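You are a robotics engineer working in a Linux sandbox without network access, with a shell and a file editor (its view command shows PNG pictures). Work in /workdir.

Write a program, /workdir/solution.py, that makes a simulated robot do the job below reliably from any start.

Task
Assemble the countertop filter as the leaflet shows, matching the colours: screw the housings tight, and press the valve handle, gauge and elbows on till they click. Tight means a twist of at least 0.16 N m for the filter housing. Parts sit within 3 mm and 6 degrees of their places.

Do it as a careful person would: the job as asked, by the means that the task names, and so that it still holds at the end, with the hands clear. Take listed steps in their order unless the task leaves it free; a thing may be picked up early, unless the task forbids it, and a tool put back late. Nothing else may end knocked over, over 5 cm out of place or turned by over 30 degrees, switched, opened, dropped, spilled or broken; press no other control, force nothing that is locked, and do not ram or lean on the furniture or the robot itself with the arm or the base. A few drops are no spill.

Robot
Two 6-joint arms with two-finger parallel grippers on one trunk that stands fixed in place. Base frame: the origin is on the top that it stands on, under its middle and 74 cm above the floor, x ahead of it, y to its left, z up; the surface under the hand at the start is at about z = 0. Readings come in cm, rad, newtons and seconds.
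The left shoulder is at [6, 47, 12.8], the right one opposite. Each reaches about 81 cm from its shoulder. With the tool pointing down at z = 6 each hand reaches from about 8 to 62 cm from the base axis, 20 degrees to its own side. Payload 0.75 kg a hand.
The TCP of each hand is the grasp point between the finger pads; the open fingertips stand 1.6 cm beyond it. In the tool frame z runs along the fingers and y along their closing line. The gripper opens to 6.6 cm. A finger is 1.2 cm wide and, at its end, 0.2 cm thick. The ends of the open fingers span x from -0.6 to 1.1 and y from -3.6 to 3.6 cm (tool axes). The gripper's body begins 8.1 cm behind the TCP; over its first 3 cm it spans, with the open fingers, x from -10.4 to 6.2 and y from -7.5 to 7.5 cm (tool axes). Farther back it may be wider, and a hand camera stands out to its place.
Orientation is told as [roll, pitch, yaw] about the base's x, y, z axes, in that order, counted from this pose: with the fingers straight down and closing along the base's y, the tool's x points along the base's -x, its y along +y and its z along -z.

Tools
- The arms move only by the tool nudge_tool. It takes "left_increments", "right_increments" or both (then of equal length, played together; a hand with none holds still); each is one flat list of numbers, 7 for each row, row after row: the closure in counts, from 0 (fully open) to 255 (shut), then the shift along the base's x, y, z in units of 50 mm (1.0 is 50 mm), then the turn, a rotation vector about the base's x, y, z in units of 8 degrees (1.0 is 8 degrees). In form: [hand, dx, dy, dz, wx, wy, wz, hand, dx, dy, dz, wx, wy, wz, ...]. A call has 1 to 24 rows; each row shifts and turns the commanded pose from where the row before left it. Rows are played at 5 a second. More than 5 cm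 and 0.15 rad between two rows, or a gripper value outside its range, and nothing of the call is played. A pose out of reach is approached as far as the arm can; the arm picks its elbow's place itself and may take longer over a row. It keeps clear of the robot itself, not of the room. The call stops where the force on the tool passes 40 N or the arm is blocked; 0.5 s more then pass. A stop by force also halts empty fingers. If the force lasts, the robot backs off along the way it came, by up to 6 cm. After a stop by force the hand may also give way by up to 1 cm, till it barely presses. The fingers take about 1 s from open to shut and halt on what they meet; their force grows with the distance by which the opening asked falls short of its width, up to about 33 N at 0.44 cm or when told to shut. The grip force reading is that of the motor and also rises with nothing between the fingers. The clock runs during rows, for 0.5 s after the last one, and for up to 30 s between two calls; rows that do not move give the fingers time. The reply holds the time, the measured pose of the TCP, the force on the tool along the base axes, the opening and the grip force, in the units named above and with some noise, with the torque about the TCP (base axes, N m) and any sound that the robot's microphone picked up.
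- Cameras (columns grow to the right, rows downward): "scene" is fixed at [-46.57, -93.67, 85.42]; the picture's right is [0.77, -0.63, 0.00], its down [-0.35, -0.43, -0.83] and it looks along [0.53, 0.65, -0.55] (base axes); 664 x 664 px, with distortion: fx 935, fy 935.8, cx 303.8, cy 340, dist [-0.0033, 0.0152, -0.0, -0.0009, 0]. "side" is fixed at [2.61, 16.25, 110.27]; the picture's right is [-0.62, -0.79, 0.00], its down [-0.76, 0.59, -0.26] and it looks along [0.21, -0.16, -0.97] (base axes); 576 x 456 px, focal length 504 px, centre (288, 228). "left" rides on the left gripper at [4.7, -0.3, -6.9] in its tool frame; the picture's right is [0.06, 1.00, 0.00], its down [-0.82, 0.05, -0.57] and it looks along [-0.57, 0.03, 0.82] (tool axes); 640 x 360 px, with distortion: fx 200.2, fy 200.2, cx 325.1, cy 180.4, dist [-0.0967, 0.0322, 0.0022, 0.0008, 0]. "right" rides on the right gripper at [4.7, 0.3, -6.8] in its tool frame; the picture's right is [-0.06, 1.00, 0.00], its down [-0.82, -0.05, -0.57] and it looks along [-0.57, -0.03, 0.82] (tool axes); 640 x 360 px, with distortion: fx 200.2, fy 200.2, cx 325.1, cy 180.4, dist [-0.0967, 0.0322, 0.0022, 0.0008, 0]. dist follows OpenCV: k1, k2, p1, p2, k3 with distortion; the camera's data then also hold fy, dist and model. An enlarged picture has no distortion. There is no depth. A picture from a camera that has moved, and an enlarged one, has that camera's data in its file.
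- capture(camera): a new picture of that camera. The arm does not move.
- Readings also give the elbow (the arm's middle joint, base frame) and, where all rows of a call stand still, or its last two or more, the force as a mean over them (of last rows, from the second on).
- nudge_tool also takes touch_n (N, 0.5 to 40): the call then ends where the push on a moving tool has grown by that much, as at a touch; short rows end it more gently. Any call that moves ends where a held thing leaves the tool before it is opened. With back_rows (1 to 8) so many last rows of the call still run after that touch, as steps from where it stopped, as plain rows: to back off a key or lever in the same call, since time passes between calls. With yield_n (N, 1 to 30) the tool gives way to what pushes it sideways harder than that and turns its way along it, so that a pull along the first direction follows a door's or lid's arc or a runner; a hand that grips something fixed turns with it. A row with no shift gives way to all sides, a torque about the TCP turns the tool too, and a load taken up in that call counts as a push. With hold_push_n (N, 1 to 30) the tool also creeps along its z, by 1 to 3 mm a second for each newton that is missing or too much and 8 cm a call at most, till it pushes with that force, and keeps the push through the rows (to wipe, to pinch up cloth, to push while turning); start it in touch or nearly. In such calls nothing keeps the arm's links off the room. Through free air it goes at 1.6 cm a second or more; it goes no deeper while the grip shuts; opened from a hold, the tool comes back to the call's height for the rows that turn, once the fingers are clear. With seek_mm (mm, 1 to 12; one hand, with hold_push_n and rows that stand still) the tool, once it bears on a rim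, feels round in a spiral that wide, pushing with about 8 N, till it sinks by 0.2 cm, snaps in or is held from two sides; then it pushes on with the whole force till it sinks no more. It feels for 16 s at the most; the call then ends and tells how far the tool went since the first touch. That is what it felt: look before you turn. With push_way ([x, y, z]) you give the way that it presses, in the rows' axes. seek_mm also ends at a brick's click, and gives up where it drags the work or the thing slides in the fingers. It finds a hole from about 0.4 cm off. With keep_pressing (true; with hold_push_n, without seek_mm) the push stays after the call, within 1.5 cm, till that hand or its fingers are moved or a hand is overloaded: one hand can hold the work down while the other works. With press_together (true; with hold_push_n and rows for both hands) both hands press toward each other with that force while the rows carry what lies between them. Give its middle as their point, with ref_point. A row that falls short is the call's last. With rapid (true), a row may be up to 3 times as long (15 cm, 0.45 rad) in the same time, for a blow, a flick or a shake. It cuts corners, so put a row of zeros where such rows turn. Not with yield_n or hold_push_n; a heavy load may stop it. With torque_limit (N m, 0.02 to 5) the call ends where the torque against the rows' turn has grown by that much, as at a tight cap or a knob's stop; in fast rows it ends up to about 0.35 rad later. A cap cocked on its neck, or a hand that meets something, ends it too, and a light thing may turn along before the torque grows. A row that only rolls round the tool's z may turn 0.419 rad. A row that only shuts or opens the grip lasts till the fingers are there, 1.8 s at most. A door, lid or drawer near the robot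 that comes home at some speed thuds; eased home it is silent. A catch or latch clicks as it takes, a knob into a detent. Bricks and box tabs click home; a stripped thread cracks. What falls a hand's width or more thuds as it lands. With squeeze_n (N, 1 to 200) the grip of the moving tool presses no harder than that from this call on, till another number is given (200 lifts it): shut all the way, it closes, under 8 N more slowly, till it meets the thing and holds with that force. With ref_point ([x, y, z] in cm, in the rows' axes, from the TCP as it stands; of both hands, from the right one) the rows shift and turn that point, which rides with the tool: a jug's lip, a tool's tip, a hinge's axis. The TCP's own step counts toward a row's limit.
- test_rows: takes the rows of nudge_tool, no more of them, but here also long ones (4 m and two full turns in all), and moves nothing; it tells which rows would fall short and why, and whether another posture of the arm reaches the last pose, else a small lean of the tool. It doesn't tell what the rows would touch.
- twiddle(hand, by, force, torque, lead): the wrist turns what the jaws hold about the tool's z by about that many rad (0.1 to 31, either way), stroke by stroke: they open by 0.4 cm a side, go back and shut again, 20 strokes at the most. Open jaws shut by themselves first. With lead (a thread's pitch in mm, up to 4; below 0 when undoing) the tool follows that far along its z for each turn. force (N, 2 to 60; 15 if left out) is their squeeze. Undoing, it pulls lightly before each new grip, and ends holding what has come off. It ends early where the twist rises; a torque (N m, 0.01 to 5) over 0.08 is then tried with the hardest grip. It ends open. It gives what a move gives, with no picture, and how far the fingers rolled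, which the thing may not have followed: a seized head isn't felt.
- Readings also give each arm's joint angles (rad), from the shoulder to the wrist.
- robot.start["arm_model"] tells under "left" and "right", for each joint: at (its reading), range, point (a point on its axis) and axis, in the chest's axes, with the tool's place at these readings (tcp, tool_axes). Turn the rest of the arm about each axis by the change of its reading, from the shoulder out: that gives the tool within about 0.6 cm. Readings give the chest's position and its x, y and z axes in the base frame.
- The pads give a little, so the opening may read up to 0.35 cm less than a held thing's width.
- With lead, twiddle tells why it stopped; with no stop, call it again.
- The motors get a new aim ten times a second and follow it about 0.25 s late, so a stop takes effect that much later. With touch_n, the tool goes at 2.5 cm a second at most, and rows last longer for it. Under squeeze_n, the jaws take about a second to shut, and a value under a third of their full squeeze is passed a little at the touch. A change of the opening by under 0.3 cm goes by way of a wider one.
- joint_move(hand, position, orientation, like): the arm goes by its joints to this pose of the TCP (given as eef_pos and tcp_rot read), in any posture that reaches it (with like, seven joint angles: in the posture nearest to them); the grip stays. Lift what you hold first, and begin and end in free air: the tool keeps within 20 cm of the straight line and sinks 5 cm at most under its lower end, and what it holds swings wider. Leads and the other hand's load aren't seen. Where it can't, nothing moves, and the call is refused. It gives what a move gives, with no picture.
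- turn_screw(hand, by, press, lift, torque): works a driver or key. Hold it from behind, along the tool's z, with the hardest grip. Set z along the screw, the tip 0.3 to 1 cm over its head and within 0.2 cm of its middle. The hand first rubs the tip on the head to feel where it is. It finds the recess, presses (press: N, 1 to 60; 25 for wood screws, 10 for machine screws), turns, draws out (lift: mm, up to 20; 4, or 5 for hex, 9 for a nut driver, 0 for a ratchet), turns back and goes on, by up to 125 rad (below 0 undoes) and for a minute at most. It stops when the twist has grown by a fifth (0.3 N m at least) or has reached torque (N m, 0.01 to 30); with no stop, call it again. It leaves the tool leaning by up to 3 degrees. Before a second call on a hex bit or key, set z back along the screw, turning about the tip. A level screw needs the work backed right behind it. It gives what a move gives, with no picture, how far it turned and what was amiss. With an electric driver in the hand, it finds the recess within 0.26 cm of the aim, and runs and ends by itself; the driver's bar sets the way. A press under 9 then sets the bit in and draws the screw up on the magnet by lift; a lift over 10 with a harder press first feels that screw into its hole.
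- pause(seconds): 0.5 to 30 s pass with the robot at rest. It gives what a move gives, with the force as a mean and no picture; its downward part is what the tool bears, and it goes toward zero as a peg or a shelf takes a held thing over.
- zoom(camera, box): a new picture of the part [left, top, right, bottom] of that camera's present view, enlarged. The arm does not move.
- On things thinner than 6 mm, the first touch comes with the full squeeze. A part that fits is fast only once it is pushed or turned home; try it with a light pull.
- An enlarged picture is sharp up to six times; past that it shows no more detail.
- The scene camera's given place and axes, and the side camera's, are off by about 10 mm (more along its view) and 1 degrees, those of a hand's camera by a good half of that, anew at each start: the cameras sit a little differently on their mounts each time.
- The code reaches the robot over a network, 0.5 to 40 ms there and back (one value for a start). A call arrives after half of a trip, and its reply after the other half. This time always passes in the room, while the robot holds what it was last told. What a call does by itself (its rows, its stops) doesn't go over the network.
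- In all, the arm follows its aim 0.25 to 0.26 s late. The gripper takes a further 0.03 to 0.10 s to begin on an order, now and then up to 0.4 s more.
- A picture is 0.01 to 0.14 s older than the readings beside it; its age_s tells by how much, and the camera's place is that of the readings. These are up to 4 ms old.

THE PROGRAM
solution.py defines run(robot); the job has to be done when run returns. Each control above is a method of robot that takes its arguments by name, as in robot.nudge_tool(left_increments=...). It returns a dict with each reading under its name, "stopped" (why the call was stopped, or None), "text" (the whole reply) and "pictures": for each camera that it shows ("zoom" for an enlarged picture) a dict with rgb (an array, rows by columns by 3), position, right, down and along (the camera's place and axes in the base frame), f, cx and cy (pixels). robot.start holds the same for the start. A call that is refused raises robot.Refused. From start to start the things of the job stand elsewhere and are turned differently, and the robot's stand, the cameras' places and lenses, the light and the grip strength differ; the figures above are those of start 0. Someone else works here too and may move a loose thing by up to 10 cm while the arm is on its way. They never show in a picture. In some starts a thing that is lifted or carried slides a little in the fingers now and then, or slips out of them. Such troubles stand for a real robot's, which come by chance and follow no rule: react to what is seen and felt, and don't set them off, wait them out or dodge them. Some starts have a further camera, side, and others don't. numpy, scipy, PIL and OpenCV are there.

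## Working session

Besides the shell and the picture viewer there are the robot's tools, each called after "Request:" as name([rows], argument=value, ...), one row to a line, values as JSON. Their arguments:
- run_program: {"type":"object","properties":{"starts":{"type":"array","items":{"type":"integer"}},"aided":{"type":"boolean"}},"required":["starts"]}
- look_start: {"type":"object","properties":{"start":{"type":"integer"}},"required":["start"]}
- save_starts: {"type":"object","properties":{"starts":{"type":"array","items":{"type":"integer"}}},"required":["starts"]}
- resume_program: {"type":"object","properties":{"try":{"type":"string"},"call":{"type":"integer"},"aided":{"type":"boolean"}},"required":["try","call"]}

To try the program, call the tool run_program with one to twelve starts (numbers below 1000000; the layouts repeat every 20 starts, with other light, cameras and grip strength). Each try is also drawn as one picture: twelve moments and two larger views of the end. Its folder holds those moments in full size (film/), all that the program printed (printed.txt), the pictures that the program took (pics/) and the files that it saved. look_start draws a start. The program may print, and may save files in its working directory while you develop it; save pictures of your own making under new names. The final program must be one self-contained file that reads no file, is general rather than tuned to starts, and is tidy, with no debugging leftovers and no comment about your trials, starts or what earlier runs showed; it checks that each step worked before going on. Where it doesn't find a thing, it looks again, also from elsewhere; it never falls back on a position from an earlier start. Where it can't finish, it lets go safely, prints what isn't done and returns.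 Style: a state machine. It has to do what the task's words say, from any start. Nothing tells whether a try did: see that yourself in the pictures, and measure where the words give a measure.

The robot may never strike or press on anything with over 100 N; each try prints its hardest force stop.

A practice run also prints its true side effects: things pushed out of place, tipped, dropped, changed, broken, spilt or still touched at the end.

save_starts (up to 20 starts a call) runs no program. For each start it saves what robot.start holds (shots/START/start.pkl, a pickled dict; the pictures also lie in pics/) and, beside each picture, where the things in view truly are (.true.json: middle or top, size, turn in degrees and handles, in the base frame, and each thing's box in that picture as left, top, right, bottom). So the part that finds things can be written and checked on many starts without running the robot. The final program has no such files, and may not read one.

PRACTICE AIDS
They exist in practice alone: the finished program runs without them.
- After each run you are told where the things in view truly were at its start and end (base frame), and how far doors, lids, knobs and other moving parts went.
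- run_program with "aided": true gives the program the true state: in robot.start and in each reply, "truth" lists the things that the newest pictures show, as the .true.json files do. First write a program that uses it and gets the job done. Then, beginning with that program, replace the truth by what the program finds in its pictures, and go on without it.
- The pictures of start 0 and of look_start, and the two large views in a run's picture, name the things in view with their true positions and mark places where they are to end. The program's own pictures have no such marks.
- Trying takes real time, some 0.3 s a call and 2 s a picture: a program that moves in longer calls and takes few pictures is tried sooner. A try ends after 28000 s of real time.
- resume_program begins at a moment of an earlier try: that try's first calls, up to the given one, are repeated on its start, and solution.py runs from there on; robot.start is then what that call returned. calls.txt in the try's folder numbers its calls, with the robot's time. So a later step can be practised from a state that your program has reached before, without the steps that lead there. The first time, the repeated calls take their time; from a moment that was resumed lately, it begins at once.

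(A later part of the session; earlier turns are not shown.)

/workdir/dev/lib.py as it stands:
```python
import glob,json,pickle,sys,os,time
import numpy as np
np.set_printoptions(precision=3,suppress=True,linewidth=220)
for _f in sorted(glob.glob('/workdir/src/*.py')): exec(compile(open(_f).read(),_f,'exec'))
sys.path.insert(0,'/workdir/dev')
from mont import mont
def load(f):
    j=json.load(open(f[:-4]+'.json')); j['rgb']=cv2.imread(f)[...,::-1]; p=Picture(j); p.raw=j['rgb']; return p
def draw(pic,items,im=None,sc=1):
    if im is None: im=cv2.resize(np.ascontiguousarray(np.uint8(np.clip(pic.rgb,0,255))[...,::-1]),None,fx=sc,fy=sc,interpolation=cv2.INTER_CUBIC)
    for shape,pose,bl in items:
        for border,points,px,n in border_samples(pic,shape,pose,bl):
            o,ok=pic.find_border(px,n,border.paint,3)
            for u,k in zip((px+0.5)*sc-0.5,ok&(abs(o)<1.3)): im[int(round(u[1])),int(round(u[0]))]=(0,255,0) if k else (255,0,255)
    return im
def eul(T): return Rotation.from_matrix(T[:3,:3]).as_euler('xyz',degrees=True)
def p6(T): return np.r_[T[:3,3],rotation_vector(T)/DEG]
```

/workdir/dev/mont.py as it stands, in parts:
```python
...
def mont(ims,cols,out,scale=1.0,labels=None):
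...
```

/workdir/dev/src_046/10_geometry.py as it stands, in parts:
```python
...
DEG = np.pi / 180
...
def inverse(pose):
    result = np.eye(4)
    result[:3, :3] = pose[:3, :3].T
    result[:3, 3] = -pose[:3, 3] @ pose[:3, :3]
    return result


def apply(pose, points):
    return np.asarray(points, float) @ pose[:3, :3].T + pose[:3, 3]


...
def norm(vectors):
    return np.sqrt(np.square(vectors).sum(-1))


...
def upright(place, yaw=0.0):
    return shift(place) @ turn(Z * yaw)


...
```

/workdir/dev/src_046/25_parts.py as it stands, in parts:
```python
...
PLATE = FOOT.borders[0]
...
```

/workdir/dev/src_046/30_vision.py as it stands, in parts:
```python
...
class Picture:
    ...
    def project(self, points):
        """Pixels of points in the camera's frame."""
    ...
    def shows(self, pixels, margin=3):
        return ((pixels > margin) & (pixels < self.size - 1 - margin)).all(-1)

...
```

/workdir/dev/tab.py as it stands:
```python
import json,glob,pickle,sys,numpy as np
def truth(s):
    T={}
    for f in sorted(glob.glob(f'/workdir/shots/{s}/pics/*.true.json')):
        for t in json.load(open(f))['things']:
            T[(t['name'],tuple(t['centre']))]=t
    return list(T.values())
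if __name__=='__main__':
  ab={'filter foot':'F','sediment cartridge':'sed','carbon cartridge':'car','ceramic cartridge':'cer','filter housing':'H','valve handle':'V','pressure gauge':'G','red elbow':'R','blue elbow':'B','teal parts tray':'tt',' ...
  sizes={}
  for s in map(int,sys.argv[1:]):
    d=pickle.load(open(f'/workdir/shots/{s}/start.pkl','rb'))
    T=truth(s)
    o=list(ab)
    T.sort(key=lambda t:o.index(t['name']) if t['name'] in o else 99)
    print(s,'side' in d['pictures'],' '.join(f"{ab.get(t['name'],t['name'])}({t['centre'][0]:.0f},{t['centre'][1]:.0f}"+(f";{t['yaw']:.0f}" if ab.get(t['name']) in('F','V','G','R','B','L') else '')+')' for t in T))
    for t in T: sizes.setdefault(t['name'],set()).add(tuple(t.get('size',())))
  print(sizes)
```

Request:
run_program(starts=[221,222,223,224,225,226,227,228,229,230])

```text
start 221: the program ran to its end; ended at 864 s after 485 calls; force stops 0; side effects: none; picture: runs/048_start221/film.png
truly, at the start (base frame, cm): filter foot middle [32.2, -9.3, 2.7], turned -92.0 degrees; sediment cartridge middle [16.2, 32.8, 4.1], turned 67.0 degrees; carbon cartridge middle [27.1, 39.6, 4.1], turned -82.0 degrees; ceramic cartridge middle [36.5, 9.6, 4.5], turned 82.0 degrees; filter housing middle [17.1, -25.0, 4.7], turned 66.0 degrees; filter housing middle [30.0, -44.9, 5.1], turned -40.0 degrees; filter housing middle [39.2, -43.7, 5.1], turned -92.0 degrees; valve handle middle [16.9, -17.8, 0.8], turned 149.0 degrees; pressure gauge middle [35.7, 26.1, 1.8], turned -19.0 degrees; red elbow middle [13.5, 25.3, 1.6], turned -23.0 degrees; blue elbow middle [39.4, 37.0, 1.6], turned 144.0 degrees; teal parts tray middle [30.5, 19.0, 0.7], turned -90.0 degrees; filter leaflet middle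 [57.1, -14.4, 13.3], turned -90.0 degrees; beige parts tray middle [29.8, -44.3, 0.6], turned -85.0 degrees
truly, at the end (base frame, cm): filter foot middle [32.2, -9.3, 2.7], turned -92.0 degrees; sediment cartridge middle [35.3, -0.7, 7.1], turned -68.0 degrees; carbon cartridge middle [35.0, -9.5, 7.1], turned -134.0 degrees; ceramic cartridge middle [34.6, -18.3, 7.1], turned 45.0 degrees; filter housing middle [34.6, -18.2, 7.7], turned 110.0 degrees; filter housing middle [35.4, -0.7, 7.7], turned -171.0 degrees; filter housing middle [35.0, -9.5, 7.7], turned 14.0 degrees; valve handle middle [28.2, -4.8, 4.3], turned 87.0 degrees; pressure gauge middle [27.8, -13.5, 4.9], turned -92.0 degrees; red elbow middle [28.0, 3.1, 5.1], turned -92.0 degrees; blue elbow middle [27.0, -21.3, 5.1], turned -93.0 degrees; beige parts tray middle [29.8, -44.3, 0.6], turned -85.0 degrees; teal parts tray middle [30.5, 19.0, 0.7], turned -90.0 degrees; blue checked towel middle [37.7, -74.3, 1.6], its own corners [[24.2, -73.2, 0.1], [28.7, -80.6, 0.5], [51.6, -73.1, 0.3], [41.4, -60.6, 0.1]], 30% lying open; filter leaflet middle [57.1, -14.4, 13.3], turned -90.0 degrees
The filter is assembled.

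start 222: the program ran to its end; ended at 816 s after 462 calls; force stops 0; side effects: none; picture: runs/048_start222/film.png
truly, at the start (base frame, cm): filter foot middle [31.5, -1.2, 2.7], turned -180.0 degrees; sediment cartridge middle [44.3, 42.4, 4.1], turned -27.0 degrees; carbon cartridge middle [30.4, 24.6, 4.5], turned 105.0 degrees; ceramic cartridge middle [40.2, 17.2, 4.5], turned 21.0 degrees; filter housing middle [35.7, -39.6, 5.1], turned 34.0 degrees; filter housing middle [19.4, -14.6, 4.7], turned 154.0 degrees; filter housing middle [34.9, -21.5, 4.7], turned 104.0 degrees; valve handle middle [41.9, -42.4, 1.2], turned 64.0 degrees; pressure gauge middle [34.5, -13.0, 1.4], turned -69.0 degrees; red elbow middle [21.7, 41.2, 1.6], turned -125.0 degrees; blue elbow middle [18.5, 27.6, 1.6], turned 7.0 degrees; teal parts tray middle [35.5, 24.0, 0.7], turned -90.0 degrees; beige parts tray middle [32.8, -39.9, 0.6], turned -97.0 degrees; filter leaflet middle [62.7, -6.1, 13.3], turned -88.0 degrees
truly, at the end (base frame, cm): filter foot middle [31.5, -1.3, 2.7], turned -180.0 degrees; sediment cartridge middle [40.4, -4.0, 7.1], turned 152.0 degrees; carbon cartridge middle [31.5, -4.0, 7.1], turned 74.0 degrees; ceramic cartridge middle [22.8, -4.2, 7.1], turned -22.0 degrees; filter housing middle [40.3, -4.0, 7.7], turned -74.0 degrees; filter housing middle [22.7, -4.1, 7.7], turned 97.0 degrees; filter housing middle [31.5, -4.1, 7.7], turned 108.0 degrees; valve handle middle [35.9, 3.0, 4.3], turned 0.0 degrees; pressure gauge middle [27.1, 2.9, 4.9], turned -179.0 degrees; red elbow middle [43.7, 3.5, 5.1], turned -179.0 degrees; blue elbow middle [19.3, 3.4, 5.1], turned -179.0 degrees; beige parts tray middle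 [32.8, -39.9, 0.6], turned -97.0 degrees; teal parts tray middle [35.5, 24.0, 0.7], turned -90.0 degrees; blue checked towel middle [42.7, -69.3, 1.6], its own corners [[29.3, -68.2, 0.1], [33.7, -75.6, 0.5], [56.6, -68.1, 0.3], [46.5, -55.6, 0.1]], 30% lying open; green napkin middle [14.8, -68.6, 1.8], its own corners [[11.7, -67.0, 0.1], [10.7, -79.1, 1.0], [24.3, -68.1, 5.1], [21.8, -60.9, 0.1]], 30% lying open
The filter is assembled.

start 223: the program ran to its end; ended at 876 s after 496 calls; force stops 0; side effects: none; picture: runs/048_start223/film.png
truly, at the start (base frame, cm): filter foot middle [37.4, -5.4, 2.7], turned -79.0 degrees; sediment cartridge middle [30.2, 28.2, 4.5], turned -157.0 degrees; carbon cartridge middle [17.2, 10.5, 4.1], turned 0.0 degrees; ceramic cartridge middle [19.0, 29.0, 4.1], turned 119.0 degrees; filter housing middle [19.0, -19.1, 4.7], turned -73.0 degrees; filter housing middle [31.8, -44.9, 5.1], turned 176.0 degrees; filter housing middle [34.5, -37.4, 5.1], turned -97.0 degrees; valve handle middle [14.1, -33.9, 0.8], turned 35.0 degrees; pressure gauge middle [23.3, 39.6, 1.4], turned 36.0 degrees; red elbow middle [23.9, 19.3, 2.0], turned 168.0 degrees; blue elbow middle [48.1, 20.7, 2.0], turned 86.0 degrees; teal parts tray middle [35.5, 24.0, 0.7], turned -90.0 degrees; filter leaflet middle [61.5, -17.6, 13.3], turned -89.0 degrees; beige parts tray middle [35.5, -37.0, 0.6], turned -90.0 degrees
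truly, at the end (base frame, cm): filter foot middle [37.4, -5.5, 2.7], turned -79.0 degrees; sediment cartridge middle [38.4, 3.7, 7.1], turned -137.0 degrees; carbon cartridge middle [40.2, -5.0, 7.1], turned -56.0 degrees; ceramic cartridge middle [41.9, -13.6, 7.1], turned 39.0 degrees; filter housing middle [41.8, -13.5, 7.7], turned -79.0 degrees; filter housing middle [40.1, -4.9, 7.7], turned -167.0 degrees; filter housing middle [38.4, 3.7, 7.7], turned 154.0 degrees; valve handle middle [32.4, -1.9, 4.3], turned 100.0 degrees; pressure gauge middle [34.1, -10.6, 4.9], turned -79.0 degrees; red elbow middle [30.4, 5.6, 5.1], turned -78.0 degrees; blue elbow middle [35.1, -18.3, 5.1], turned -79.0 degrees; beige parts tray middle [35.5, -37.0, 0.6], turned -90.0 degrees; teal parts tray middle [35.5, 24.0, 0.7], turned -90.0 degrees; blue checked towel middle [42.7, -69.3, 1.6], its own corners [[29.2, -68.2, 0.1], [33.7, -75.6, 0.5], [56.6, -68.1, 0.3], [46.4, -55.6, 0.1]], 30% lying open; filter leaflet middle [61.5, -17.6, 13.3], turned -89.0 degrees; green napkin middle [14.7, -68.6, 1.8], its own corners [[11.7, -67.0, 0.1], [10.7, -79.1, 1.0], [24.3, -68.1, 5.1], [21.7, -60.9, 0.1]], 30% lying open
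The filter is assembled.

start 224: the program ran to its end; ended at 1039 s after 567 calls; force stops 0; side effects: none; picture: runs/048_start224/film.png
truly, at the start (base frame, cm): filter foot middle [34.8, -12.0, 2.7], turned -86.0 degrees; sediment cartridge middle [14.3, 16.5, 4.1], turned -90.0 degrees; carbon cartridge middle [34.6, 17.0, 4.5], turned -135.0 degrees; ceramic cartridge middle [32.6, 28.1, 4.5], turned -164.0 degrees; filter housing middle [9.4, -29.5, 4.7], turned -19.0 degrees; filter housing middle [37.0, -47.3, 5.1], turned 161.0 degrees; filter housing middle [29.6, -33.7, 5.1], turned 119.0 degrees; valve handle middle [29.6, -42.6, 1.2], turned -140.0 degrees; pressure gauge middle [48.0, 36.3, 1.4], turned -132.0 degrees; red elbow middle [23.3, 12.6, 2.0], turned 23.0 degrees; blue elbow middle [16.1, 29.9, 1.6], turned 75.0 degrees; teal parts tray middle [30.5, 19.0, 0.7], turned -90.0 degrees; filter leaflet middle [57.6, -14.2, 13.3], turned -89.0 degrees; beige parts tray middle [30.5, -42.0, 0.6], turned -90.0 degrees
truly, at the end (base frame, cm): filter foot middle [34.8, -12.0, 2.7], turned -86.0 degrees; sediment cartridge middle [36.9, -3.0, 7.1], turned -59.0 degrees; carbon cartridge middle [37.6, -11.8, 7.1], turned 132.0 degrees; ceramic cartridge middle [38.2, -20.6, 7.1], turned -131.0 degrees; filter housing middle [37.0, -3.0, 7.7], turned 115.0 degrees; filter housing middle [37.6, -11.8, 7.7], turned -56.0 degrees; filter housing middle [38.2, -20.5, 7.7], turned -154.0 degrees; valve handle middle [30.3, -7.9, 4.3], turned -86.0 degrees; pressure gauge middle [30.9, -16.7, 4.9], turned -86.0 degrees; red elbow middle [29.2, -0.1, 5.1], turned -86.0 degrees; blue elbow middle [31.0, -24.5, 5.1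], turned -85.0 degrees; beige parts tray middle [30.5, -42.0, 0.6], turned -90.0 degrees; teal parts tray middle [30.6, 19.0, 0.7], turned -90.0 degrees; blue checked towel middle [37.7, -74.3, 1.6], its own corners [[24.3, -73.2, 0.1], [28.7, -80.6, 0.5], [51.6, -73.1, 0.3], [41.5, -60.6, 0.1]], 30% lying open; filter leaflet middle [57.6, -14.2, 13.3], turned -89.0 degrees
ceramic cartridge, aim: stopped in row 10 (right hand): the held thing left the tool; the commanded pose is now the measured one
blue elbow, aim: the part has turned in the fingers
The filter is assembled.

start 225: the program ran to its end; ended at 800 s after 463 calls; force stops 0; side effects: none; picture: runs/048_start225/film.png
truly, at the start (base frame, cm): filter foot middle [27.9, -2.3, 2.7], turned -167.0 degrees; sediment cartridge middle [19.0, 12.0, 4.1], turned -28.0 degrees; carbon cartridge middle [44.1, 32.1, 4.5], turned -23.0 degrees; ceramic cartridge middle [37.7, 30.4, 4.5], turned -77.0 degrees; filter housing middle [14.1, -35.2, 4.7], turned -21.0 degrees; filter housing middle [28.1, -22.3, 4.7], turned 90.0 degrees; filter housing middle [45.5, -18.8, 4.7], turned -29.0 degrees; valve handle middle [20.4, -49.8, 0.8], turned 166.0 degrees; pressure gauge middle [48.9, 43.2, 1.4], turned 99.0 degrees; red elbow middle [14.8, 26.4, 1.6], turned 91.0 degrees; blue elbow middle [19.0, 35.1, 1.6], turned -71.0 degrees; teal parts tray middle [35.5, 24.0, 0.7], turned -90.0 degrees; beige parts tray middle [35.5, -37.0, 0.6], turned -90.0 degrees; blue checked towel middle [42.7, -69.3, 1.6], its own corners [[29.2, -68.2, 0.1], [33.7, -75.6, 0.5], [56.6, -68.1, 0.3], [46.4, -55.6, 0.1]], 30% lying open; green napkin middle [14.7, -68.6, 1.8], its own corners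 [[11.7, -67.0, 0.1], [10.7, -79.1, 1.0], [24.3, -68.1, 5.1], [21.7, -60.9, 0.1]], 30% lying open; filter leaflet middle [62.1, -6.8, 13.3], turned -89.0 degrees
truly, at the end (base frame, cm): filter foot middle [27.9, -2.4, 2.7], turned -167.0 degrees; sediment cartridge middle [37.2, -3.1, 7.1], turned 43.0 degrees; carbon cartridge middle [28.6, -5.1, 7.1], turned -77.0 degrees; ceramic cartridge middle [20.0, -7.1, 7.1], turned -123.0 degrees; filter housing middle [20.0, -7.1, 7.7], turned -56.0 degrees; filter housing middle [28.5, -5.1, 7.7], turned -174.0 degrees; filter housing middle [37.1, -3.1, 7.7], turned 141.0 degrees; valve handle middle [31.3, 2.7, 4.3], turned 14.0 degrees; pressure gauge middle [22.7, 0.7, 4.9], turned -167.0 degrees; red elbow middle [38.7, 5.0, 5.1], turned -167.0 degrees; blue elbow middle [15.0, -0.5, 5.1], turned -167.0 degrees; beige parts tray middle [35.5, -37.0, 0.6], turned -90.0 degrees; teal parts tray middle [35.5, 24.0, 0.7], turned -90.0 degrees; blue checked towel middle [42.7, -69.3, 1.6], its own corners [[29.2, -68.2, 0.1], [33.7, -75.6, 0.5], [56.6, -68.1, 0.3], [46.4, -55.6, 0.1]], 30% lying open; green napkin middle [14.7, -68.6, 1.8], its own corners [[11.7, -67.0, 0.1], [10.7, -79.1, 1.0], [24.3, -68.1, 5.1], [21.7, -60.9, 0.1]], 30% lying open
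The filter is assembled.

start 226: the program ran to its end; ended at 910 s after 508 calls; force stops 0; side effects: none; picture: runs/048_start226/film.png
truly, at the start (base frame, cm): filter foot middle [31.2, -10.3, 2.7], turned -92.0 degrees; sediment cartridge middle [48.7, 38.9, 4.1], turned 94.0 degrees; carbon cartridge middle [16.3, 16.1, 4.1], turned -61.0 degrees; ceramic cartridge middle [23.5, 33.0, 4.1], turned 109.0 degrees; filter housing middle [43.6, -8.7, 4.7], turned 14.0 degrees; filter housing middle [45.3, -46.6, 5.1], turned -24.0 degrees; filter housing middle [37.2, -34.0, 5.1], turned -133.0 degrees; valve handle middle [28.4, -56.7, 0.8], turned 161.0 degrees; pressure gauge middle [35.8, 15.9, 1.8], turned -131.0 degrees; red elbow middle [20.0, 0.6, 1.6], turned 7.0 degrees; blue elbow middle [47.9, 13.8, 2.0], turned 161.0 degrees; teal parts tray middle [35.5, 19.0, 0.7], turned -90.0 degrees; filter leaflet middle [62.2, -10.2, 13.3], turned -90.0 degrees; beige parts tray middle [35.5, -42.0, 0.6], turned -90.0 degrees
truly, at the end (base frame, cm): filter foot middle [31.2, -10.3, 2.7], turned -92.0 degrees; sediment cartridge middle [34.3, -1.5, 7.1], turned -77.0 degrees; carbon cartridge middle [34.1, -10.4, 7.1], turned -100.0 degrees; ceramic cartridge middle [33.7, -19.2, 7.1], turned 3.0 degrees; filter housing middle [33.7, -19.2, 7.7], turned 73.0 degrees; filter housing middle [34.3, -1.6, 7.7], turned -121.0 degrees; filter housing middle [34.0, -10.4, 7.7], turned -30.0 degrees; valve handle middle [27.2, -5.8, 4.3], turned -92.0 degrees; pressure gauge middle [26.9, -14.6, 4.9], turned -92.0 degrees; red elbow middle [26.9, 2.0, 5.1], turned -92.0 degrees; blue elbow middle [26.1, -22.3, 5.1], turned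 -92.0 degrees; beige parts tray middle [35.5, -42.0, 0.6], turned -90.0 degrees; teal parts tray middle [35.5, 19.0, 0.7], turned -90.0 degrees; blue checked towel middle [42.7, -74.3, 1.6], its own corners [[29.3, -73.2, 0.1], [33.7, -80.6, 0.5], [56.6, -73.1, 0.3], [46.5, -60.6, 0.1]], 30% lying open; green napkin middle [14.8, -73.6, 1.8], its own corners [[11.7, -72.0, 0.1], [10.7, -84.1, 1.0], [24.3, -73.1, 5.1], [21.8, -65.9, 0.1]], 30% lying open
The filter is assembled.

start 227: the program ran to its end; ended at 812 s after 474 calls; force stops 0; side effects: none; picture: runs/048_start227/film.png
truly, at the start (base frame, cm): filter foot middle [29.3, 0.7, 2.7], turned 172.0 degrees; sediment cartridge middle [46.8, 27.1, 4.5], turned -49.0 degrees; carbon cartridge middle [41.1, 16.0, 4.5], turned -4.0 degrees; ceramic cartridge middle [17.1, 14.0, 4.1], turned -164.0 degrees; filter housing middle [32.2, -17.2, 4.7], turned 177.0 degrees; filter housing middle [40.1, -18.3, 4.7], turned 0.0 degrees; filter housing middle [31.2, -48.2, 5.1], turned 118.0 degrees; valve handle middle [21.8, -22.2, 0.8], turned 165.0 degrees; pressure gauge middle [20.5, 38.7, 1.4], turned 95.0 degrees; red elbow middle [26.9, 18.7, 2.0], turned 73.0 degrees; blue elbow middle [31.6, 13.3, 2.0], turned -29.0 degrees; teal parts tray middle [35.5, 24.0, 0.7], turned -90.0 degrees; filter leaflet middle [62.0, -9.2, 13.3], turned -88.0 degrees; beige parts tray middle [34.0, -40.5, 0.6], turned -87.0 degrees
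truly, at the end (base frame, cm): filter foot middle [29.3, 0.6, 2.7], turned 172.0 degrees; sediment cartridge middle [37.7, -3.3, 7.1], turned -169.0 degrees; carbon cartridge middle [28.9, -2.2, 7.1], turned -42.0 degrees; ceramic cartridge middle [20.2, -0.9, 7.1], turned 120.0 degrees; filter housing middle [28.9, -2.1, 7.7], turned 70.0 degrees; filter housing middle [20.2, -0.9, 7.7], turned -97.0 degrees; filter housing middle [37.6, -3.3, 7.7], turned -172.0 degrees; valve handle middle [34.2, 4.2, 4.3], turned 172.0 degrees; pressure gauge middle [25.5, 5.4, 4.9], turned 173.0 degrees; red elbow middle [42.0, 3.7, 5.1], turned 172.0 degrees; blue elbow middle [17.9, 7.0, 5.1], turned 172.0 degrees; beige parts tray middle [34.0, -40.5, 0.6], turned -87.0 degrees; teal parts tray middle [34.9, 24.4, 0.7], turned -91.0 degrees; blue checked towel middle [42.7, -69.3, 1.6], its own corners [[29.2, -68.2, 0.1], [33.7, -75.6, 0.5], [56.6, -68.1, 0.3], [46.4, -55.6, 0.1]], 30% lying open; green napkin middle [14.7, -68.6, 1.8], its own corners [[11.7, -67.0, 0.1], [10.7, -79.1, 1.0], [24.3, -68.1, 5.1], [21.7, -60.9, 0.1]], 30% lying open
blue elbow, check: the part isn't home
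The filter is assembled.

start 228: the program ran to its end; ended at 868 s after 502 calls; force stops 0; side effects: none; picture: runs/048_start228/film.png
truly, at the start (base frame, cm): filter foot middle [39.8, -6.2, 2.7], turned 80.0 degrees; sediment cartridge middle [18.2, 9.8, 4.1], turned 111.0 degrees; carbon cartridge middle [43.6, 44.4, 4.1], turned -157.0 degrees; ceramic cartridge middle [34.0, 24.5, 4.5], turned -123.0 degrees; filter housing middle [33.6, -32.9, 5.1], turned -50.0 degrees; filter housing middle [33.8, -48.5, 5.1], turned -141.0 degrees; filter housing middle [22.1, -16.0, 4.7], turned -135.0 degrees; valve handle middle [22.5, -42.8, 1.2], turned 115.0 degrees; pressure gauge middle [19.8, 27.7, 1.4], turned -140.0 degrees; red elbow middle [45.0, 32.2, 2.0], turned 22.0 degrees; blue elbow middle [30.3, 19.6, 2.0], turned 88.0 degrees; teal parts tray middle [36.8, 23.7, 0.7], turned -90.0 degrees; filter leaflet middle [62.0, -6.9, 13.3], turned -90.0 degrees; beige parts tray middle [34.5, -40.2, 0.6], turned -80.0 degrees
truly, at the end (base frame, cm): filter foot middle [39.7, -6.3, 2.7], turned 80.0 degrees; sediment cartridge middle [35.5, -14.5, 7.1], turned 46.0 degrees; carbon cartridge middle [37.0, -5.8, 7.1], turned 158.0 degrees; ceramic cartridge middle [38.6, 2.9, 7.1], turned -103.0 degrees; filter housing middle [35.4, -14.5, 7.7], turned -1.0 degrees; filter housing middle [38.5, 2.9, 7.7], turned 105.0 degrees; filter housing middle [37.0, -5.8, 7.7], turned -159.0 degrees; valve handle middle [43.1, -11.4, 4.3], turned 79.0 degrees; pressure gauge middle [44.6, -2.7, 4.9], turned 80.0 degrees; red elbow middle [42.2, -19.1, 5.1], turned 80.0 degrees; blue elbow middle [46.5, 4.9, 5.1], turned 80.0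 degrees; beige parts tray middle [34.5, -40.1, 0.6], turned -79.0 degrees; teal parts tray middle [36.8, 23.7, 0.7], turned -90.0 degrees; blue checked towel middle [42.7, -69.3, 1.6], its own corners [[29.3, -68.2, 0.1], [33.7, -75.6, 0.5], [56.6, -68.1, 0.3], [46.5, -55.6, 0.1]], 30% lying open; green napkin middle [14.8, -68.6, 1.8], its own corners [[11.7, -67.0, 0.1], [10.7, -79.1, 1.0], [24.3, -68.1, 5.1], [21.8, -60.9, 0.1]], 30% lying open
valve handle, grasp: the fingers don't get round the part
The filter is assembled.

start 229: the program ran to its end; ended at 922 s after 545 calls; force stops 0; side effects: none; picture: runs/048_start229/film.png
truly, at the start (base frame, cm): filter foot middle [32.3, -8.2, 2.7], turned -145.0 degrees; sediment cartridge middle [33.0, 30.0, 4.5], turned 32.0 degrees; carbon cartridge middle [54.6, 30.8, 4.1], turned 79.0 degrees; ceramic cartridge middle [16.0, 21.3, 4.1], turned 172.0 degrees; filter housing middle [6.3, -19.8, 4.7], turned 43.0 degrees; filter housing middle [26.8, -41.1, 5.1], turned -40.0 degrees; filter housing middle [27.5, -31.8, 5.1], turned 69.0 degrees; valve handle middle [46.6, -36.6, 1.2], turned 159.0 degrees; pressure gauge middle [32.6, 44.2, 1.4], turned 173.0 degrees; red elbow middle [46.7, 39.2, 1.6], turned 152.0 degrees; blue elbow middle [23.6, 39.5, 0.8], turned -122.0 degrees; teal parts tray middle [35.5, 24.0, 0.7], turned -90.0 degrees; filter leaflet middle [62.0, 2.0, 13.3], turned -87.0 degrees; beige parts tray middle [35.5, -37.0, 0.6], turned -90.0 degrees
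truly, at the end (base frame, cm): filter foot middle [32.3, -8.3, 2.7], turned -144.0 degrees; sediment cartridge middle [41.1, -5.5, 7.1], turned -99.0 degrees; carbon cartridge middle [34.0, -10.6, 7.1], turned 55.0 degrees; ceramic cartridge middle [26.8, -15.8, 7.1], turned -175.0 degrees; filter housing middle [41.1, -5.5, 7.7], turned 139.0 degrees; filter housing middle [34.0, -10.6, 7.7], turned 85.0 degrees; filter housing middle [26.8, -15.7, 7.7], turned 96.0 degrees; valve handle middle [33.5, -2.3, 4.3], turned -145.0 degrees; pressure gauge middle [26.3, -7.4, 4.9], turned -144.0 degrees; red elbow middle [39.5, 2.6, 5.1], turned -144.0 degrees; blue elbow middle [19.7, -11.6, 5.1], turned -144.0 degrees; beige parts tray middle [35.3, -35.1, 0.6], turned -98.0 degrees; teal parts tray middle [35.5, 24.0, 0.7], turned -90.0 degrees; blue checked towel middle [42.7, -69.3, 1.6], its own corners [[29.3, -68.2, 0.1], [33.7, -75.6, 0.5], [56.6, -68.1, 0.3], [46.5, -55.6, 0.1]], 30% lying open; green napkin middle [14.8, -68.6, 1.8], its own corners [[11.7, -67.0, 0.1], [10.7, -79.1, 1.0], [24.3, -68.1, 5.1], [21.8, -60.9, 0.1]], 30% lying open
valve handle, grasp: the fingers didn't close on the part
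The filter is assembled.

start 230: the program ran to its end; ended at 874 s after 502 calls; force stops 0; side effects: none; picture: runs/048_start230/film.png
truly, at the start (base frame, cm): filter foot middle [36.4, -6.4, 2.7], turned -95.0 degrees; sediment cartridge middle [40.4, 24.6, 4.5], turned 92.0 degrees; carbon cartridge middle [39.2, 39.5, 4.1], turned -74.0 degrees; ceramic cartridge middle [23.8, 33.0, 4.5], turned 86.0 degrees; filter housing middle [35.5, -29.2, 5.1], turned 63.0 degrees; filter housing middle [21.1, -16.6, 4.7], turned -52.0 degrees; filter housing middle [36.3, -42.9, 5.1], turned 177.0 degrees; valve handle middle [18.0, -36.8, 0.8], turned 106.0 degrees; pressure gauge middle [35.0, 30.7, 1.8], turned 176.0 degrees; red elbow middle [44.5, 18.6, 2.0], turned 51.0 degrees; blue elbow middle [47.5, 7.7, 1.6], turned 153.0 degrees; teal parts tray middle [33.7, 23.6, 0.7], turned -91.0 degrees; beige parts tray middle [35.6, -36.0, 0.6], turned -94.0 degrees; filter leaflet middle [62.6, -8.6, 13.3], turned -89.0 degrees
truly, at the end (base frame, cm): filter foot middle [36.4, -6.3, 2.7], turned -95.0 degrees; sediment cartridge middle [40.0, 2.2, 7.1], turned 94.0 degrees; carbon cartridge middle [39.2, -6.6, 7.1], turned -122.0 degrees; ceramic cartridge middle [38.5, -15.4, 7.1], turned 39.0 degrees; filter housing middle [39.2, -6.6, 7.7], turned 76.0 degrees; filter housing middle [38.5, -15.3, 7.7], turned -63.0 degrees; filter housing middle [39.9, 2.2, 7.7], turned -170.0 degrees; valve handle middle [32.6, -1.6, 4.3], turned -95.0 degrees; pressure gauge middle [31.9, -10.4, 4.9], turned -95.0 degrees; red elbow middle [32.7, 6.2, 5.1], turned -95.0 degrees; blue elbow middle [30.7, -18.1, 5.1], turned -96.0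 degrees; beige parts tray middle [35.6, -36.0, 0.6], turned -94.0 degrees; teal parts tray middle [33.7, 23.6, 0.7], turned -91.0 degrees; blue checked towel middle [42.7, -69.3, 1.6], its own corners [[29.3, -68.2, 0.1], [33.7, -75.6, 0.5], [56.6, -68.1, 0.3], [46.5, -55.6, 0.1]], 30% lying open; green napkin middle [14.8, -68.6, 1.8], its own corners [[11.7, -67.0, 0.1], [10.7, -79.1, 1.0], [24.3, -68.1, 5.1], [21.8, -60.9, 0.1]], 30% lying open
The filter is assembled.
```

View /workdir/runs/047_start218/film.png

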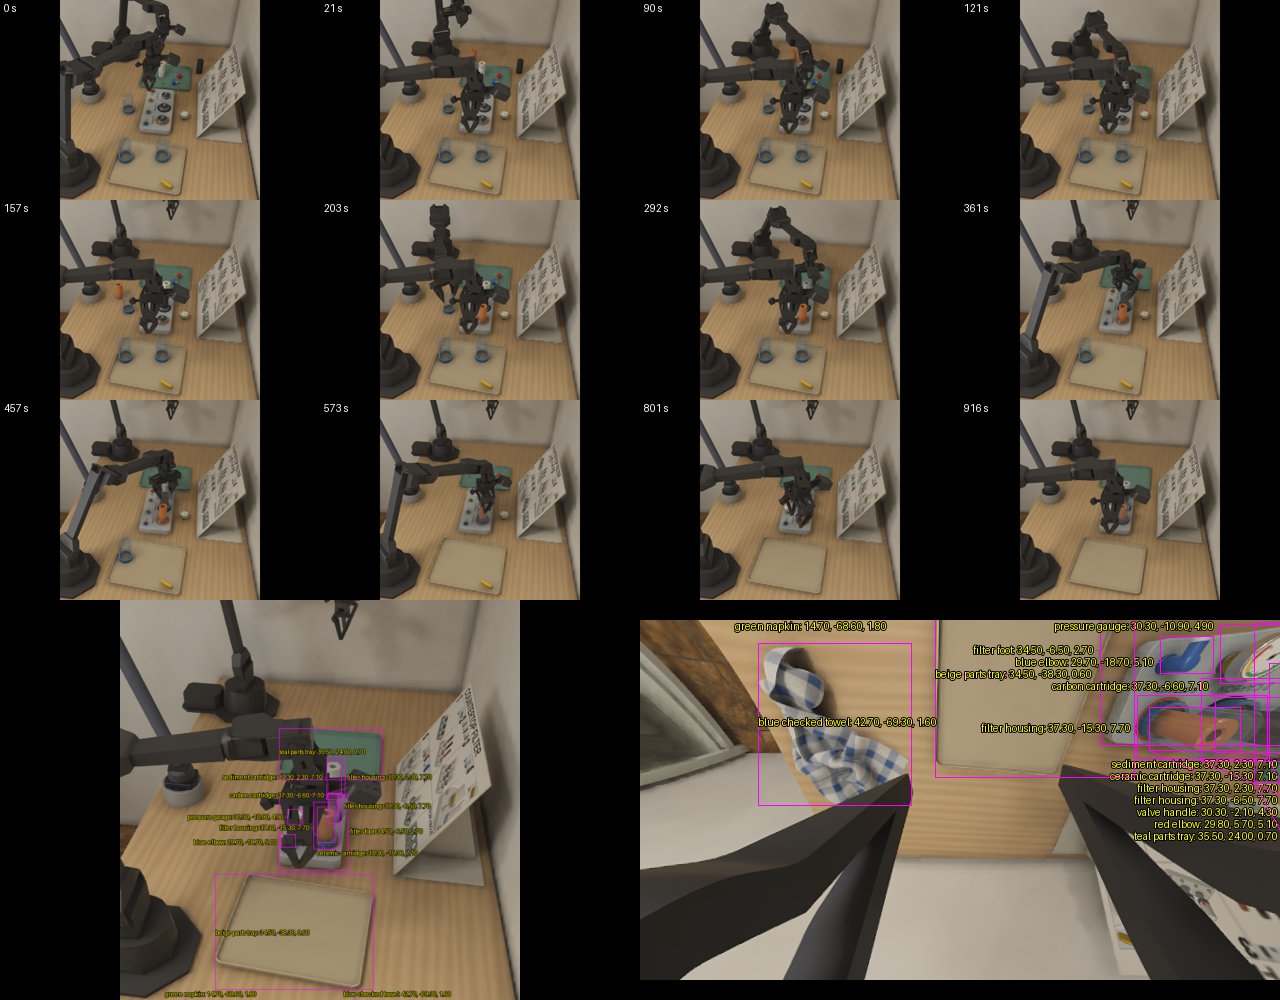

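```bash
cd /workdir; cat dev/mont.py; cat dev/e_log.py | head -70; head -c 900 runs/044_start122/log.txt; ls runs/048_start224/pics | tail -4; grep -n -i -E 'stop|left' runs/048_start224/calls.txt | head
```

```text
import sys,cv2,numpy as np
def mont(ims,cols,out,scale=1.0,labels=None):
    ims=[cv2.resize(i,None,fx=scale,fy=scale,interpolation=cv2.INTER_AREA if scale<1 else cv2.INTER_CUBIC) if scale!=1 else i.copy() for i in ims]
    h=max(i.shape[0] for i in ims);w=max(i.shape[1] for i in ims)
    rows=(len(ims)+cols-1)//cols
    M=np.zeros((rows*h,cols*w,3),np.uint8)
    for k,i in enumerate(ims):
        if i.ndim==2: i=cv2.cvtColor(i,cv2.COLOR_GRAY2BGR)
        if labels: 
            cv2.putText(i,str(labels[k]),(3,14),0,0.5,(0,0,0),3);cv2.putText(i,str(labels[k]),(3,14),0,0.5,(0,255,255),1)
        M[k//cols*h:k//cols*h+i.shape[0],k%cols*w:k%cols*w+i.shape[1]]=i
    cv2.imwrite(out,M)
if __name__=='__main__':
    out,cols,scale=sys.argv[1],int(sys.argv[2]),float(sys.argv[3])
    mont([cv2.imread(f) for f in sys.argv[4:]],cols,out,scale,[f[-28:] for f in sys.argv[4:]])


# ---- dev instrumentation ----
import time as _time, pickle as _pickle, sys as _sys
np.set_printoptions(precision=2, suppress=True, linewidth=220)
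_NAMES={'sediment cartridge':CARTRIDGES['sediment'],'carbon cartridge':CARTRIDGES['carbon'],'ceramic cartridge':CARTRIDGES['ceramic'],'filter housing':HOUSING,'valve handle':HANDLE,'pressure gauge':GAUGE,'red elbow':ELBOWS['red'],'blue elbow':ELBOWS['blue']}
_KN={v:k for k,v in _NAMES.items()}
class _Spy:
    def __init__(s,r): s.r=r; s.start=r.start; s.Refused=r.Refused; s.n=0; s.truth=[]; s.t=0; s.pics=0
    def __getattr__(s,k):
        def f(**a):
            s.n+=1; r=getattr(s.r,k)(**a); s.t=r.get('time',s.t)
            if k in('capture','zoom'): s.truth=r.get('truth',[]); s.pics+=1
            if r.get('stopped') or r.get('heard') or 'out of reach' in r.get('text',''): print('   !',s.n,r.get('stopped'),r.get('heard'),[l for l in r['text'].split('\n') if 'reach' in l][:3] or '')
            return r
        return f
def _tp(t):
    T=upright([*t['centre'][:2],t['foot_top_z'][0]+(3 if t['name']=='filter foot' else 0)],t.get('yaw',0)*DEG)
    return T@shift(Y*0.53) if 'elbow' in t['name'] else T
def _p6(T): return f'{T[:3,3]}{(rotation_vector(T)/DEG).round(1)}'
def _rel(T): return f'{T[:3,3]} tilt{(T[:2,2]/DEG).round(1)} yaw {yaw_of(T)/DEG:.1f}'
_last={}
def _wrapf(name):
    f=globals()[name]
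    def g(*a,**k):
        r=f(*a,**k); _last[name]=r; return r
    globals()[name]=g
for _n in('track_held','locate'): _wrapf(_n)
_fit=View.fit
def _vfit(s,shape,*a,**k):
    r=_fit(s,shape,*a,**k)
    if shape is FOOT: _last['foot']=r
    return r
View.fit=_vfit
_look=Arm.look
def _alook(s,*a,**k):
    v=_look(s,*a,**k); _last['view']=v; return v
Arm.look=_alook
_REC=[]
def _note(s,what):
    v=_last['view']; _REC.append(dict(n=s.arm.robot.n,what=what,side=v.arm.side,camera=v.camera,mount=v.arm.mount,width=v.width,kind=_KN[s.job.kind],part=s.part and s.part.pose,foot=s.foot,place=s.job.place,truth=s.arm.robot.truth,placed=[(_KN[k],p) for k,p in s.room.placed(s.part)],aim=v.arm.aim,cast=v.arm.cast,joints=v.joints))
def _true_rel(s):
    F=[_tp(t) for t in s.arm.robot.truth if t['name']=='filter foot']
    if F: _last['F']=F[0]
    P=[inverse(_last['F']@s.job.seat(0))@_tp(t) for t in s.arm.robot.truth if t['name']==_KN[s.job.kind] and 'F' in _last]
    if not P: return ''
    T=min(P,key=lambda T:norm(T[:2,3])); return f' TRUE {T[:3,3]} yaw {yaw_of(T)/DEG:.1f}'
def _after(name,fn):
    f=getattr(Assembly,name)
    def g(s,*a,**k):
        try: return f(s,*a,**k)
        finally:
            try: fn(s)
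            except Exception as e: print('   log error',name,repr(e))
    setattr(Assembly,name,g)
def _l_sight(s):
    f=_last['foot']; _note(s,'sight')
    print(f"   {s.arm.robot.n} sight {_rel(inverse(s.foot@s.job.seat(0))@s.part.pose)} sh {_last['track_held'].share:.2f} foot {f.share:.2f}/{f.shown:.0f} Fz {s.arm.force[2]:.0f}"+_true_rel(s))
def _l_part(s):
    _note(s,'part'); P=_REC[-1]['part']=_last['locate'].pose; print(f"   {s.arm.robot.n} part {_rel(P)} sh {_last['locate'].share:.2f} miss {apply(inverse(s.arm.pose)@P@s.leg.start.tool,PAD)-PAD} Fz {s.arm.force[2]:.0f}")
def _l_grasp(s):
    _note(s,'held'); print(f"   {s.arm.robot.n} held w {s.arm.width} dev {_p6(shift(-PAD)@s.held@s.leg.start.hold.tool@shift(PAD))} sh {_last['track_held'].share:.2f}")
def _l_plan(s):
    l=s.leg; h=l.start.hold
    print(f"   plan {h.arm.side} w {h.pinch.width} lean {np.degrees(np.arctan2(-h.tool[2,0],-h.tool[2,2])):.0f} askew {angle_of(l.start.askew)/DEG:.0f} tilt {tilt_of(l.start.pose)/DEG:.0f}>{tilt_of(l.end.pose)/DEG:.0f} eff {l.effort:.1f}={l.start.effort:.1f}+{l.end.effort:.1f} from {l.start.pose[:3,3].round(1)} to {'SEAT' if l.to_seat else ''}{l.end.pose[:3,3].round(1)}")
def _l_survey(s):
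    r=s.room; print('   foot',_rel(r.foot),'leaflet',r.leaflet is not None and r.leaflet[:2,3],'spots',len(r.spots),*[(a.errors[:6]/DEG).round(1) for a in r.arms]); print('  ',*[f"{_KN[p.kind][:4]}{None if p.lost else p.pose[:2,3].round()}" for p in r.parts])
_wrapf('best_of')
def _l_seated(s):
    f=_last['foot']; _note(s,'check')
SURVEY sediment cartridge call 0 t 0 real 0
CALIBRATE sediment cartridge call 27 t 37 real 36
TAKE_STOCK sediment cartridge call 27 t 37 real 84
   foot [31.78 -1.08  3.  ] tilt[0. 0.] yaw -179.4 leaflet [53.76 -6.2 ] spots 681 [ 0.6 -0.2 -0.6 -0.7  0.9  1.7] [ 0.   0.2 -0.8  0.6 -0.4  3.1]
   sedi[44. 43.] carb[31. 25.] cera[40. 17.] filt[ 35. -21.] filt[ 20. -14.] filt[ 36. -39.] valv[ 42. -42.] pres[ 35. -12.] red [22. 41.] blue[18. 28.]
PLAN sediment cartridge call 27 t 37 real 202
   plan left w 3.5 lean 17 askew 0 tilt 0>0 eff 2.9=0.8+2.1 from [44.3 42.6  0.3] to SEAT[40.6 -3.8  3. ]
APPROACH sediment cartridge call 27 t 37 real 209
   30 part [44.57 42.61  0.46] tilt[-0.3 -0. ] yaw -14.9 sh 0.83 miss [1.53 0.21 5.63] Fz 2
GRASP sediment cartridge call 30 t 73 real 229
   32 part [44.61 42.57  0.41] tilt[-0.4  0.2] yaw -13.5 sh 0.85 miss [0.97 0.04 3.22] Fz 1
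   34 part [44.63 42.6613_right.json
613_right.png
618_right.json
618_right.png
```

```bash
cd /workdir; sed -n 70,110p dev/e_log.py | cut -c1-260; grep -A14 -m1 '^STRADDLE' runs/044_start122/log.txt | cut -c1-220; grep -l -i crack runs/*/log.txt runs/*/printed.txt | head; grep -o -i 'tight[^.]*\.' runs/*/printed.txt | head -3
```

```text
    f=_last['foot']; _note(s,'check')
    print(f"   {s.arm.robot.n} seated {_rel(inverse(s.seat(s.job.kind.home))@s.part.pose)} sh {_last['best_of'].share:.2f} foot {f.share:.2f}/{f.shown:.0f} pad {apply(inverse(s.foot@s.job.seat(0))@s.arm.pose,PAD)}"+_true_rel(s))
_TW=[]
def _l_screw(s): print(f"   twist",*_TW,f"F {s.arm.force} turned {s.job.turned:.2f} fast {s.job.fast}"); _TW.clear()
_twist=Arm.twist.fget
def _tw(a): _TW.append(f'{_twist(a):.2f}'.lstrip('0')); return _twist(a)
Arm.twist=property(_tw)
def _l_straddle(s): print(f"   stroke {s.stroke.hold.arm.side} {s.stroke.length:.1f} lean {np.degrees(np.arcsin(-s.stroke.hold.tool[2,0])):.0f}")
_identify=identify
def identify(arm,kind,guess,things):
    t=_time.time(); f=_identify(arm,kind,guess,things); print(f"   identify {apply(guess,kind.hull.middle)} -> {apply(f.pose,kind.hull.middle)} tilt {tilt_of(f.pose)/DEG:.0f} sh {f.share:.2f} {_time.time()-t:.0f}s"); return f
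for _n,_f in(('sight',_l_sight),('see_seated',_l_seated),('screw',_l_screw),('press',_l_screw),('straddle',_l_straddle),('see_part',_l_part),('lift',_l_grasp),('reroute',_l_plan),('plan',_l_plan),('take_stock',_l_survey)): _after(_n,_f)
_T0=_time.time()
def _state(name):
    f=getattr(Assembly,name)
    def g(s):
        if name!='choose': print(f'{name.upper()} {s.job.name} call {s.arm.robot.n} t {s.arm.robot.t:.0f} real {_time.time()-_T0:.0f}')
        if name in('choose','recover'): _keep(s,name)
        return f(s)
    setattr(Assembly,name,g)
for _s in State:
    if _s is not State.END: _state(_s.name.lower())
class _P(_pickle.Pickler):
    def persistent_id(s,o):
        if isinstance(o,_Spy): return 'robot'
        if isinstance(o,Kind): return _KN[o]
        if isinstance(o,Picture): return 'pic'
        if isinstance(o,type) and globals().get(o.__name__) is o: return 'class '+o.__name__
def _keep(s,name):
    with open(f'state{s.arm.robot.n}_{name}.pkl','wb') as f: _P(f).dump(s.__dict__)
def _restore(robot,file):
    class U(_pickle.Unpickler):
        def persistent_load(s,k): return robot if k=='robot' else _NAMES[k] if k in _NAMES else None if k=='pic' else globals()[k[6:]]
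    s=object.__new__(Assembly); s.__dict__.update(U(open(file,'rb')).load())
    import re,os
    robot.n=int(re.search(r'state(\d+)_',file).group(1)); st=_pickle.load(open(os.path.dirname(file)+'/start.pkl','rb')); _pickle.dump(st,open('start.pkl','wb'))
    for a in s.room.arms: a.lens=Picture(st['pictures'][a.side])
    first=[State[file.split('_')[-1][:-4].upper()]]; sv=Assembly.survey
    Assembly.survey=lambda s: first.pop() if first else sv(s)
    return s
RESUME=None
STRADDLE housing of the sediment cartridge call 128 t 207 real 404
   131 seated [ 0.02 -0.04  0.93] tilt[ 0.2 -0.1] yaw -0.6 sh 0.75 foot 0.71/248 pad [-0.25 -0.05 13.06] TRUE [0.  0.  0.9] yaw 165.0
   133 seated [ 0.03 -0.07  0.58] tilt[-0.   0.3] yaw -0.1 sh 0.75 foot 0.67/233 pad [ 0.02 -0.   11.16] TRUE [0.  0.  0.9] yaw 165.0
   stroke right 5.5 lean 0
SCREW housing of the sediment cartridge call 134 t 223 real 418
   135 seated [ 0.01 -0.06  0.91] tilt[ 0.1 -0.1] yaw -0.4 sh 0.76 foot 0.62/186 pad [0.1  0.17 7.87] TRUE [0.  0.  0.9] yaw 165.0
   twist .10 F [-2.9 -2.7 -2.3] turned 5.50 fast False
SCREW housing of the sediment cartridge call 142 t 249 real 445
   143 seated [ 0.01 -0.05  0.65] tilt[0.1 0.1] yaw -0.4 sh 0.70 foot 0.68/224 pad [ 0.02 -0.04  8.02] TRUE [0.  0.  0.7] yaw -150.0
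   twist .13 F [1.3 3.2 0.4] turned 11.00 fast False
SCREW housing of the sediment cartridge call 150 t 274 real 470
   151 seated [ 0.03 -0.06  0.39] tilt[-0.  0.] yaw 1.4 sh 0.72 foot 0.62/194 pad [ 0.02 -0.06  7.33] TRUE [0.  0.  0.4] yaw -104.0
   twist .15 F [-2.8 -1.9 -1.3] turned 16.49 fast False
SCREW housing of the sediment cartridge call 158 t 299 real 495
   159 seated [ 0.04 -0.06  0.11] tilt[-0.3  0.1] yaw -0.7 sh 0.70 foot 0.65/209 pad [-0.07  0.06  7.81] TRUE [0.  0.  0.1] yaw -58.0
```

```bash
cd /workdir/dev; cat > t66.py <<'E'
from lib import *
from tab import truth
ims=[];L=[]
for d in sorted(glob.glob('/workdir/runs/04[678]_*')):
    n=int(d.split('start')[1]); t=[t for t in truth(n%20) if t['name']=='filter foot'][0]
    F=upright([*t['centre'][:2],3],t['yaw']*DEG); best=None
    fs=sorted(glob.glob(d+'/pics/*t.png'))[:12]
    for f in fs:
        p=load(f); P=apply(inverse(p.pose)@F,PLATE.points); uv=p.project(P)
        sc=p.shows(uv).mean()*3-norm(P.mean(0))/60-2*(uv[:,1]>190).mean()
        if best is None or sc>best[0]: best=(sc,p)
    p=best[1]; xs,ys=np.meshgrid(np.arange(-18,18,.12),np.arange(10,-10,-.12))
    uv=np.float32(p.project(apply(inverse(p.pose)@F,np.stack([xs,ys,0*xs],-1))))
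    ims.append(cv2.remap(np.ascontiguousarray(p.raw[...,::-1]),uv,None,cv2.INTER_CUBIC)); L.append(n)
mont(ims,4,'/workdir/v/feet_final.png',1,L)
E
python3 t66.py
```

```text
(no output)
```

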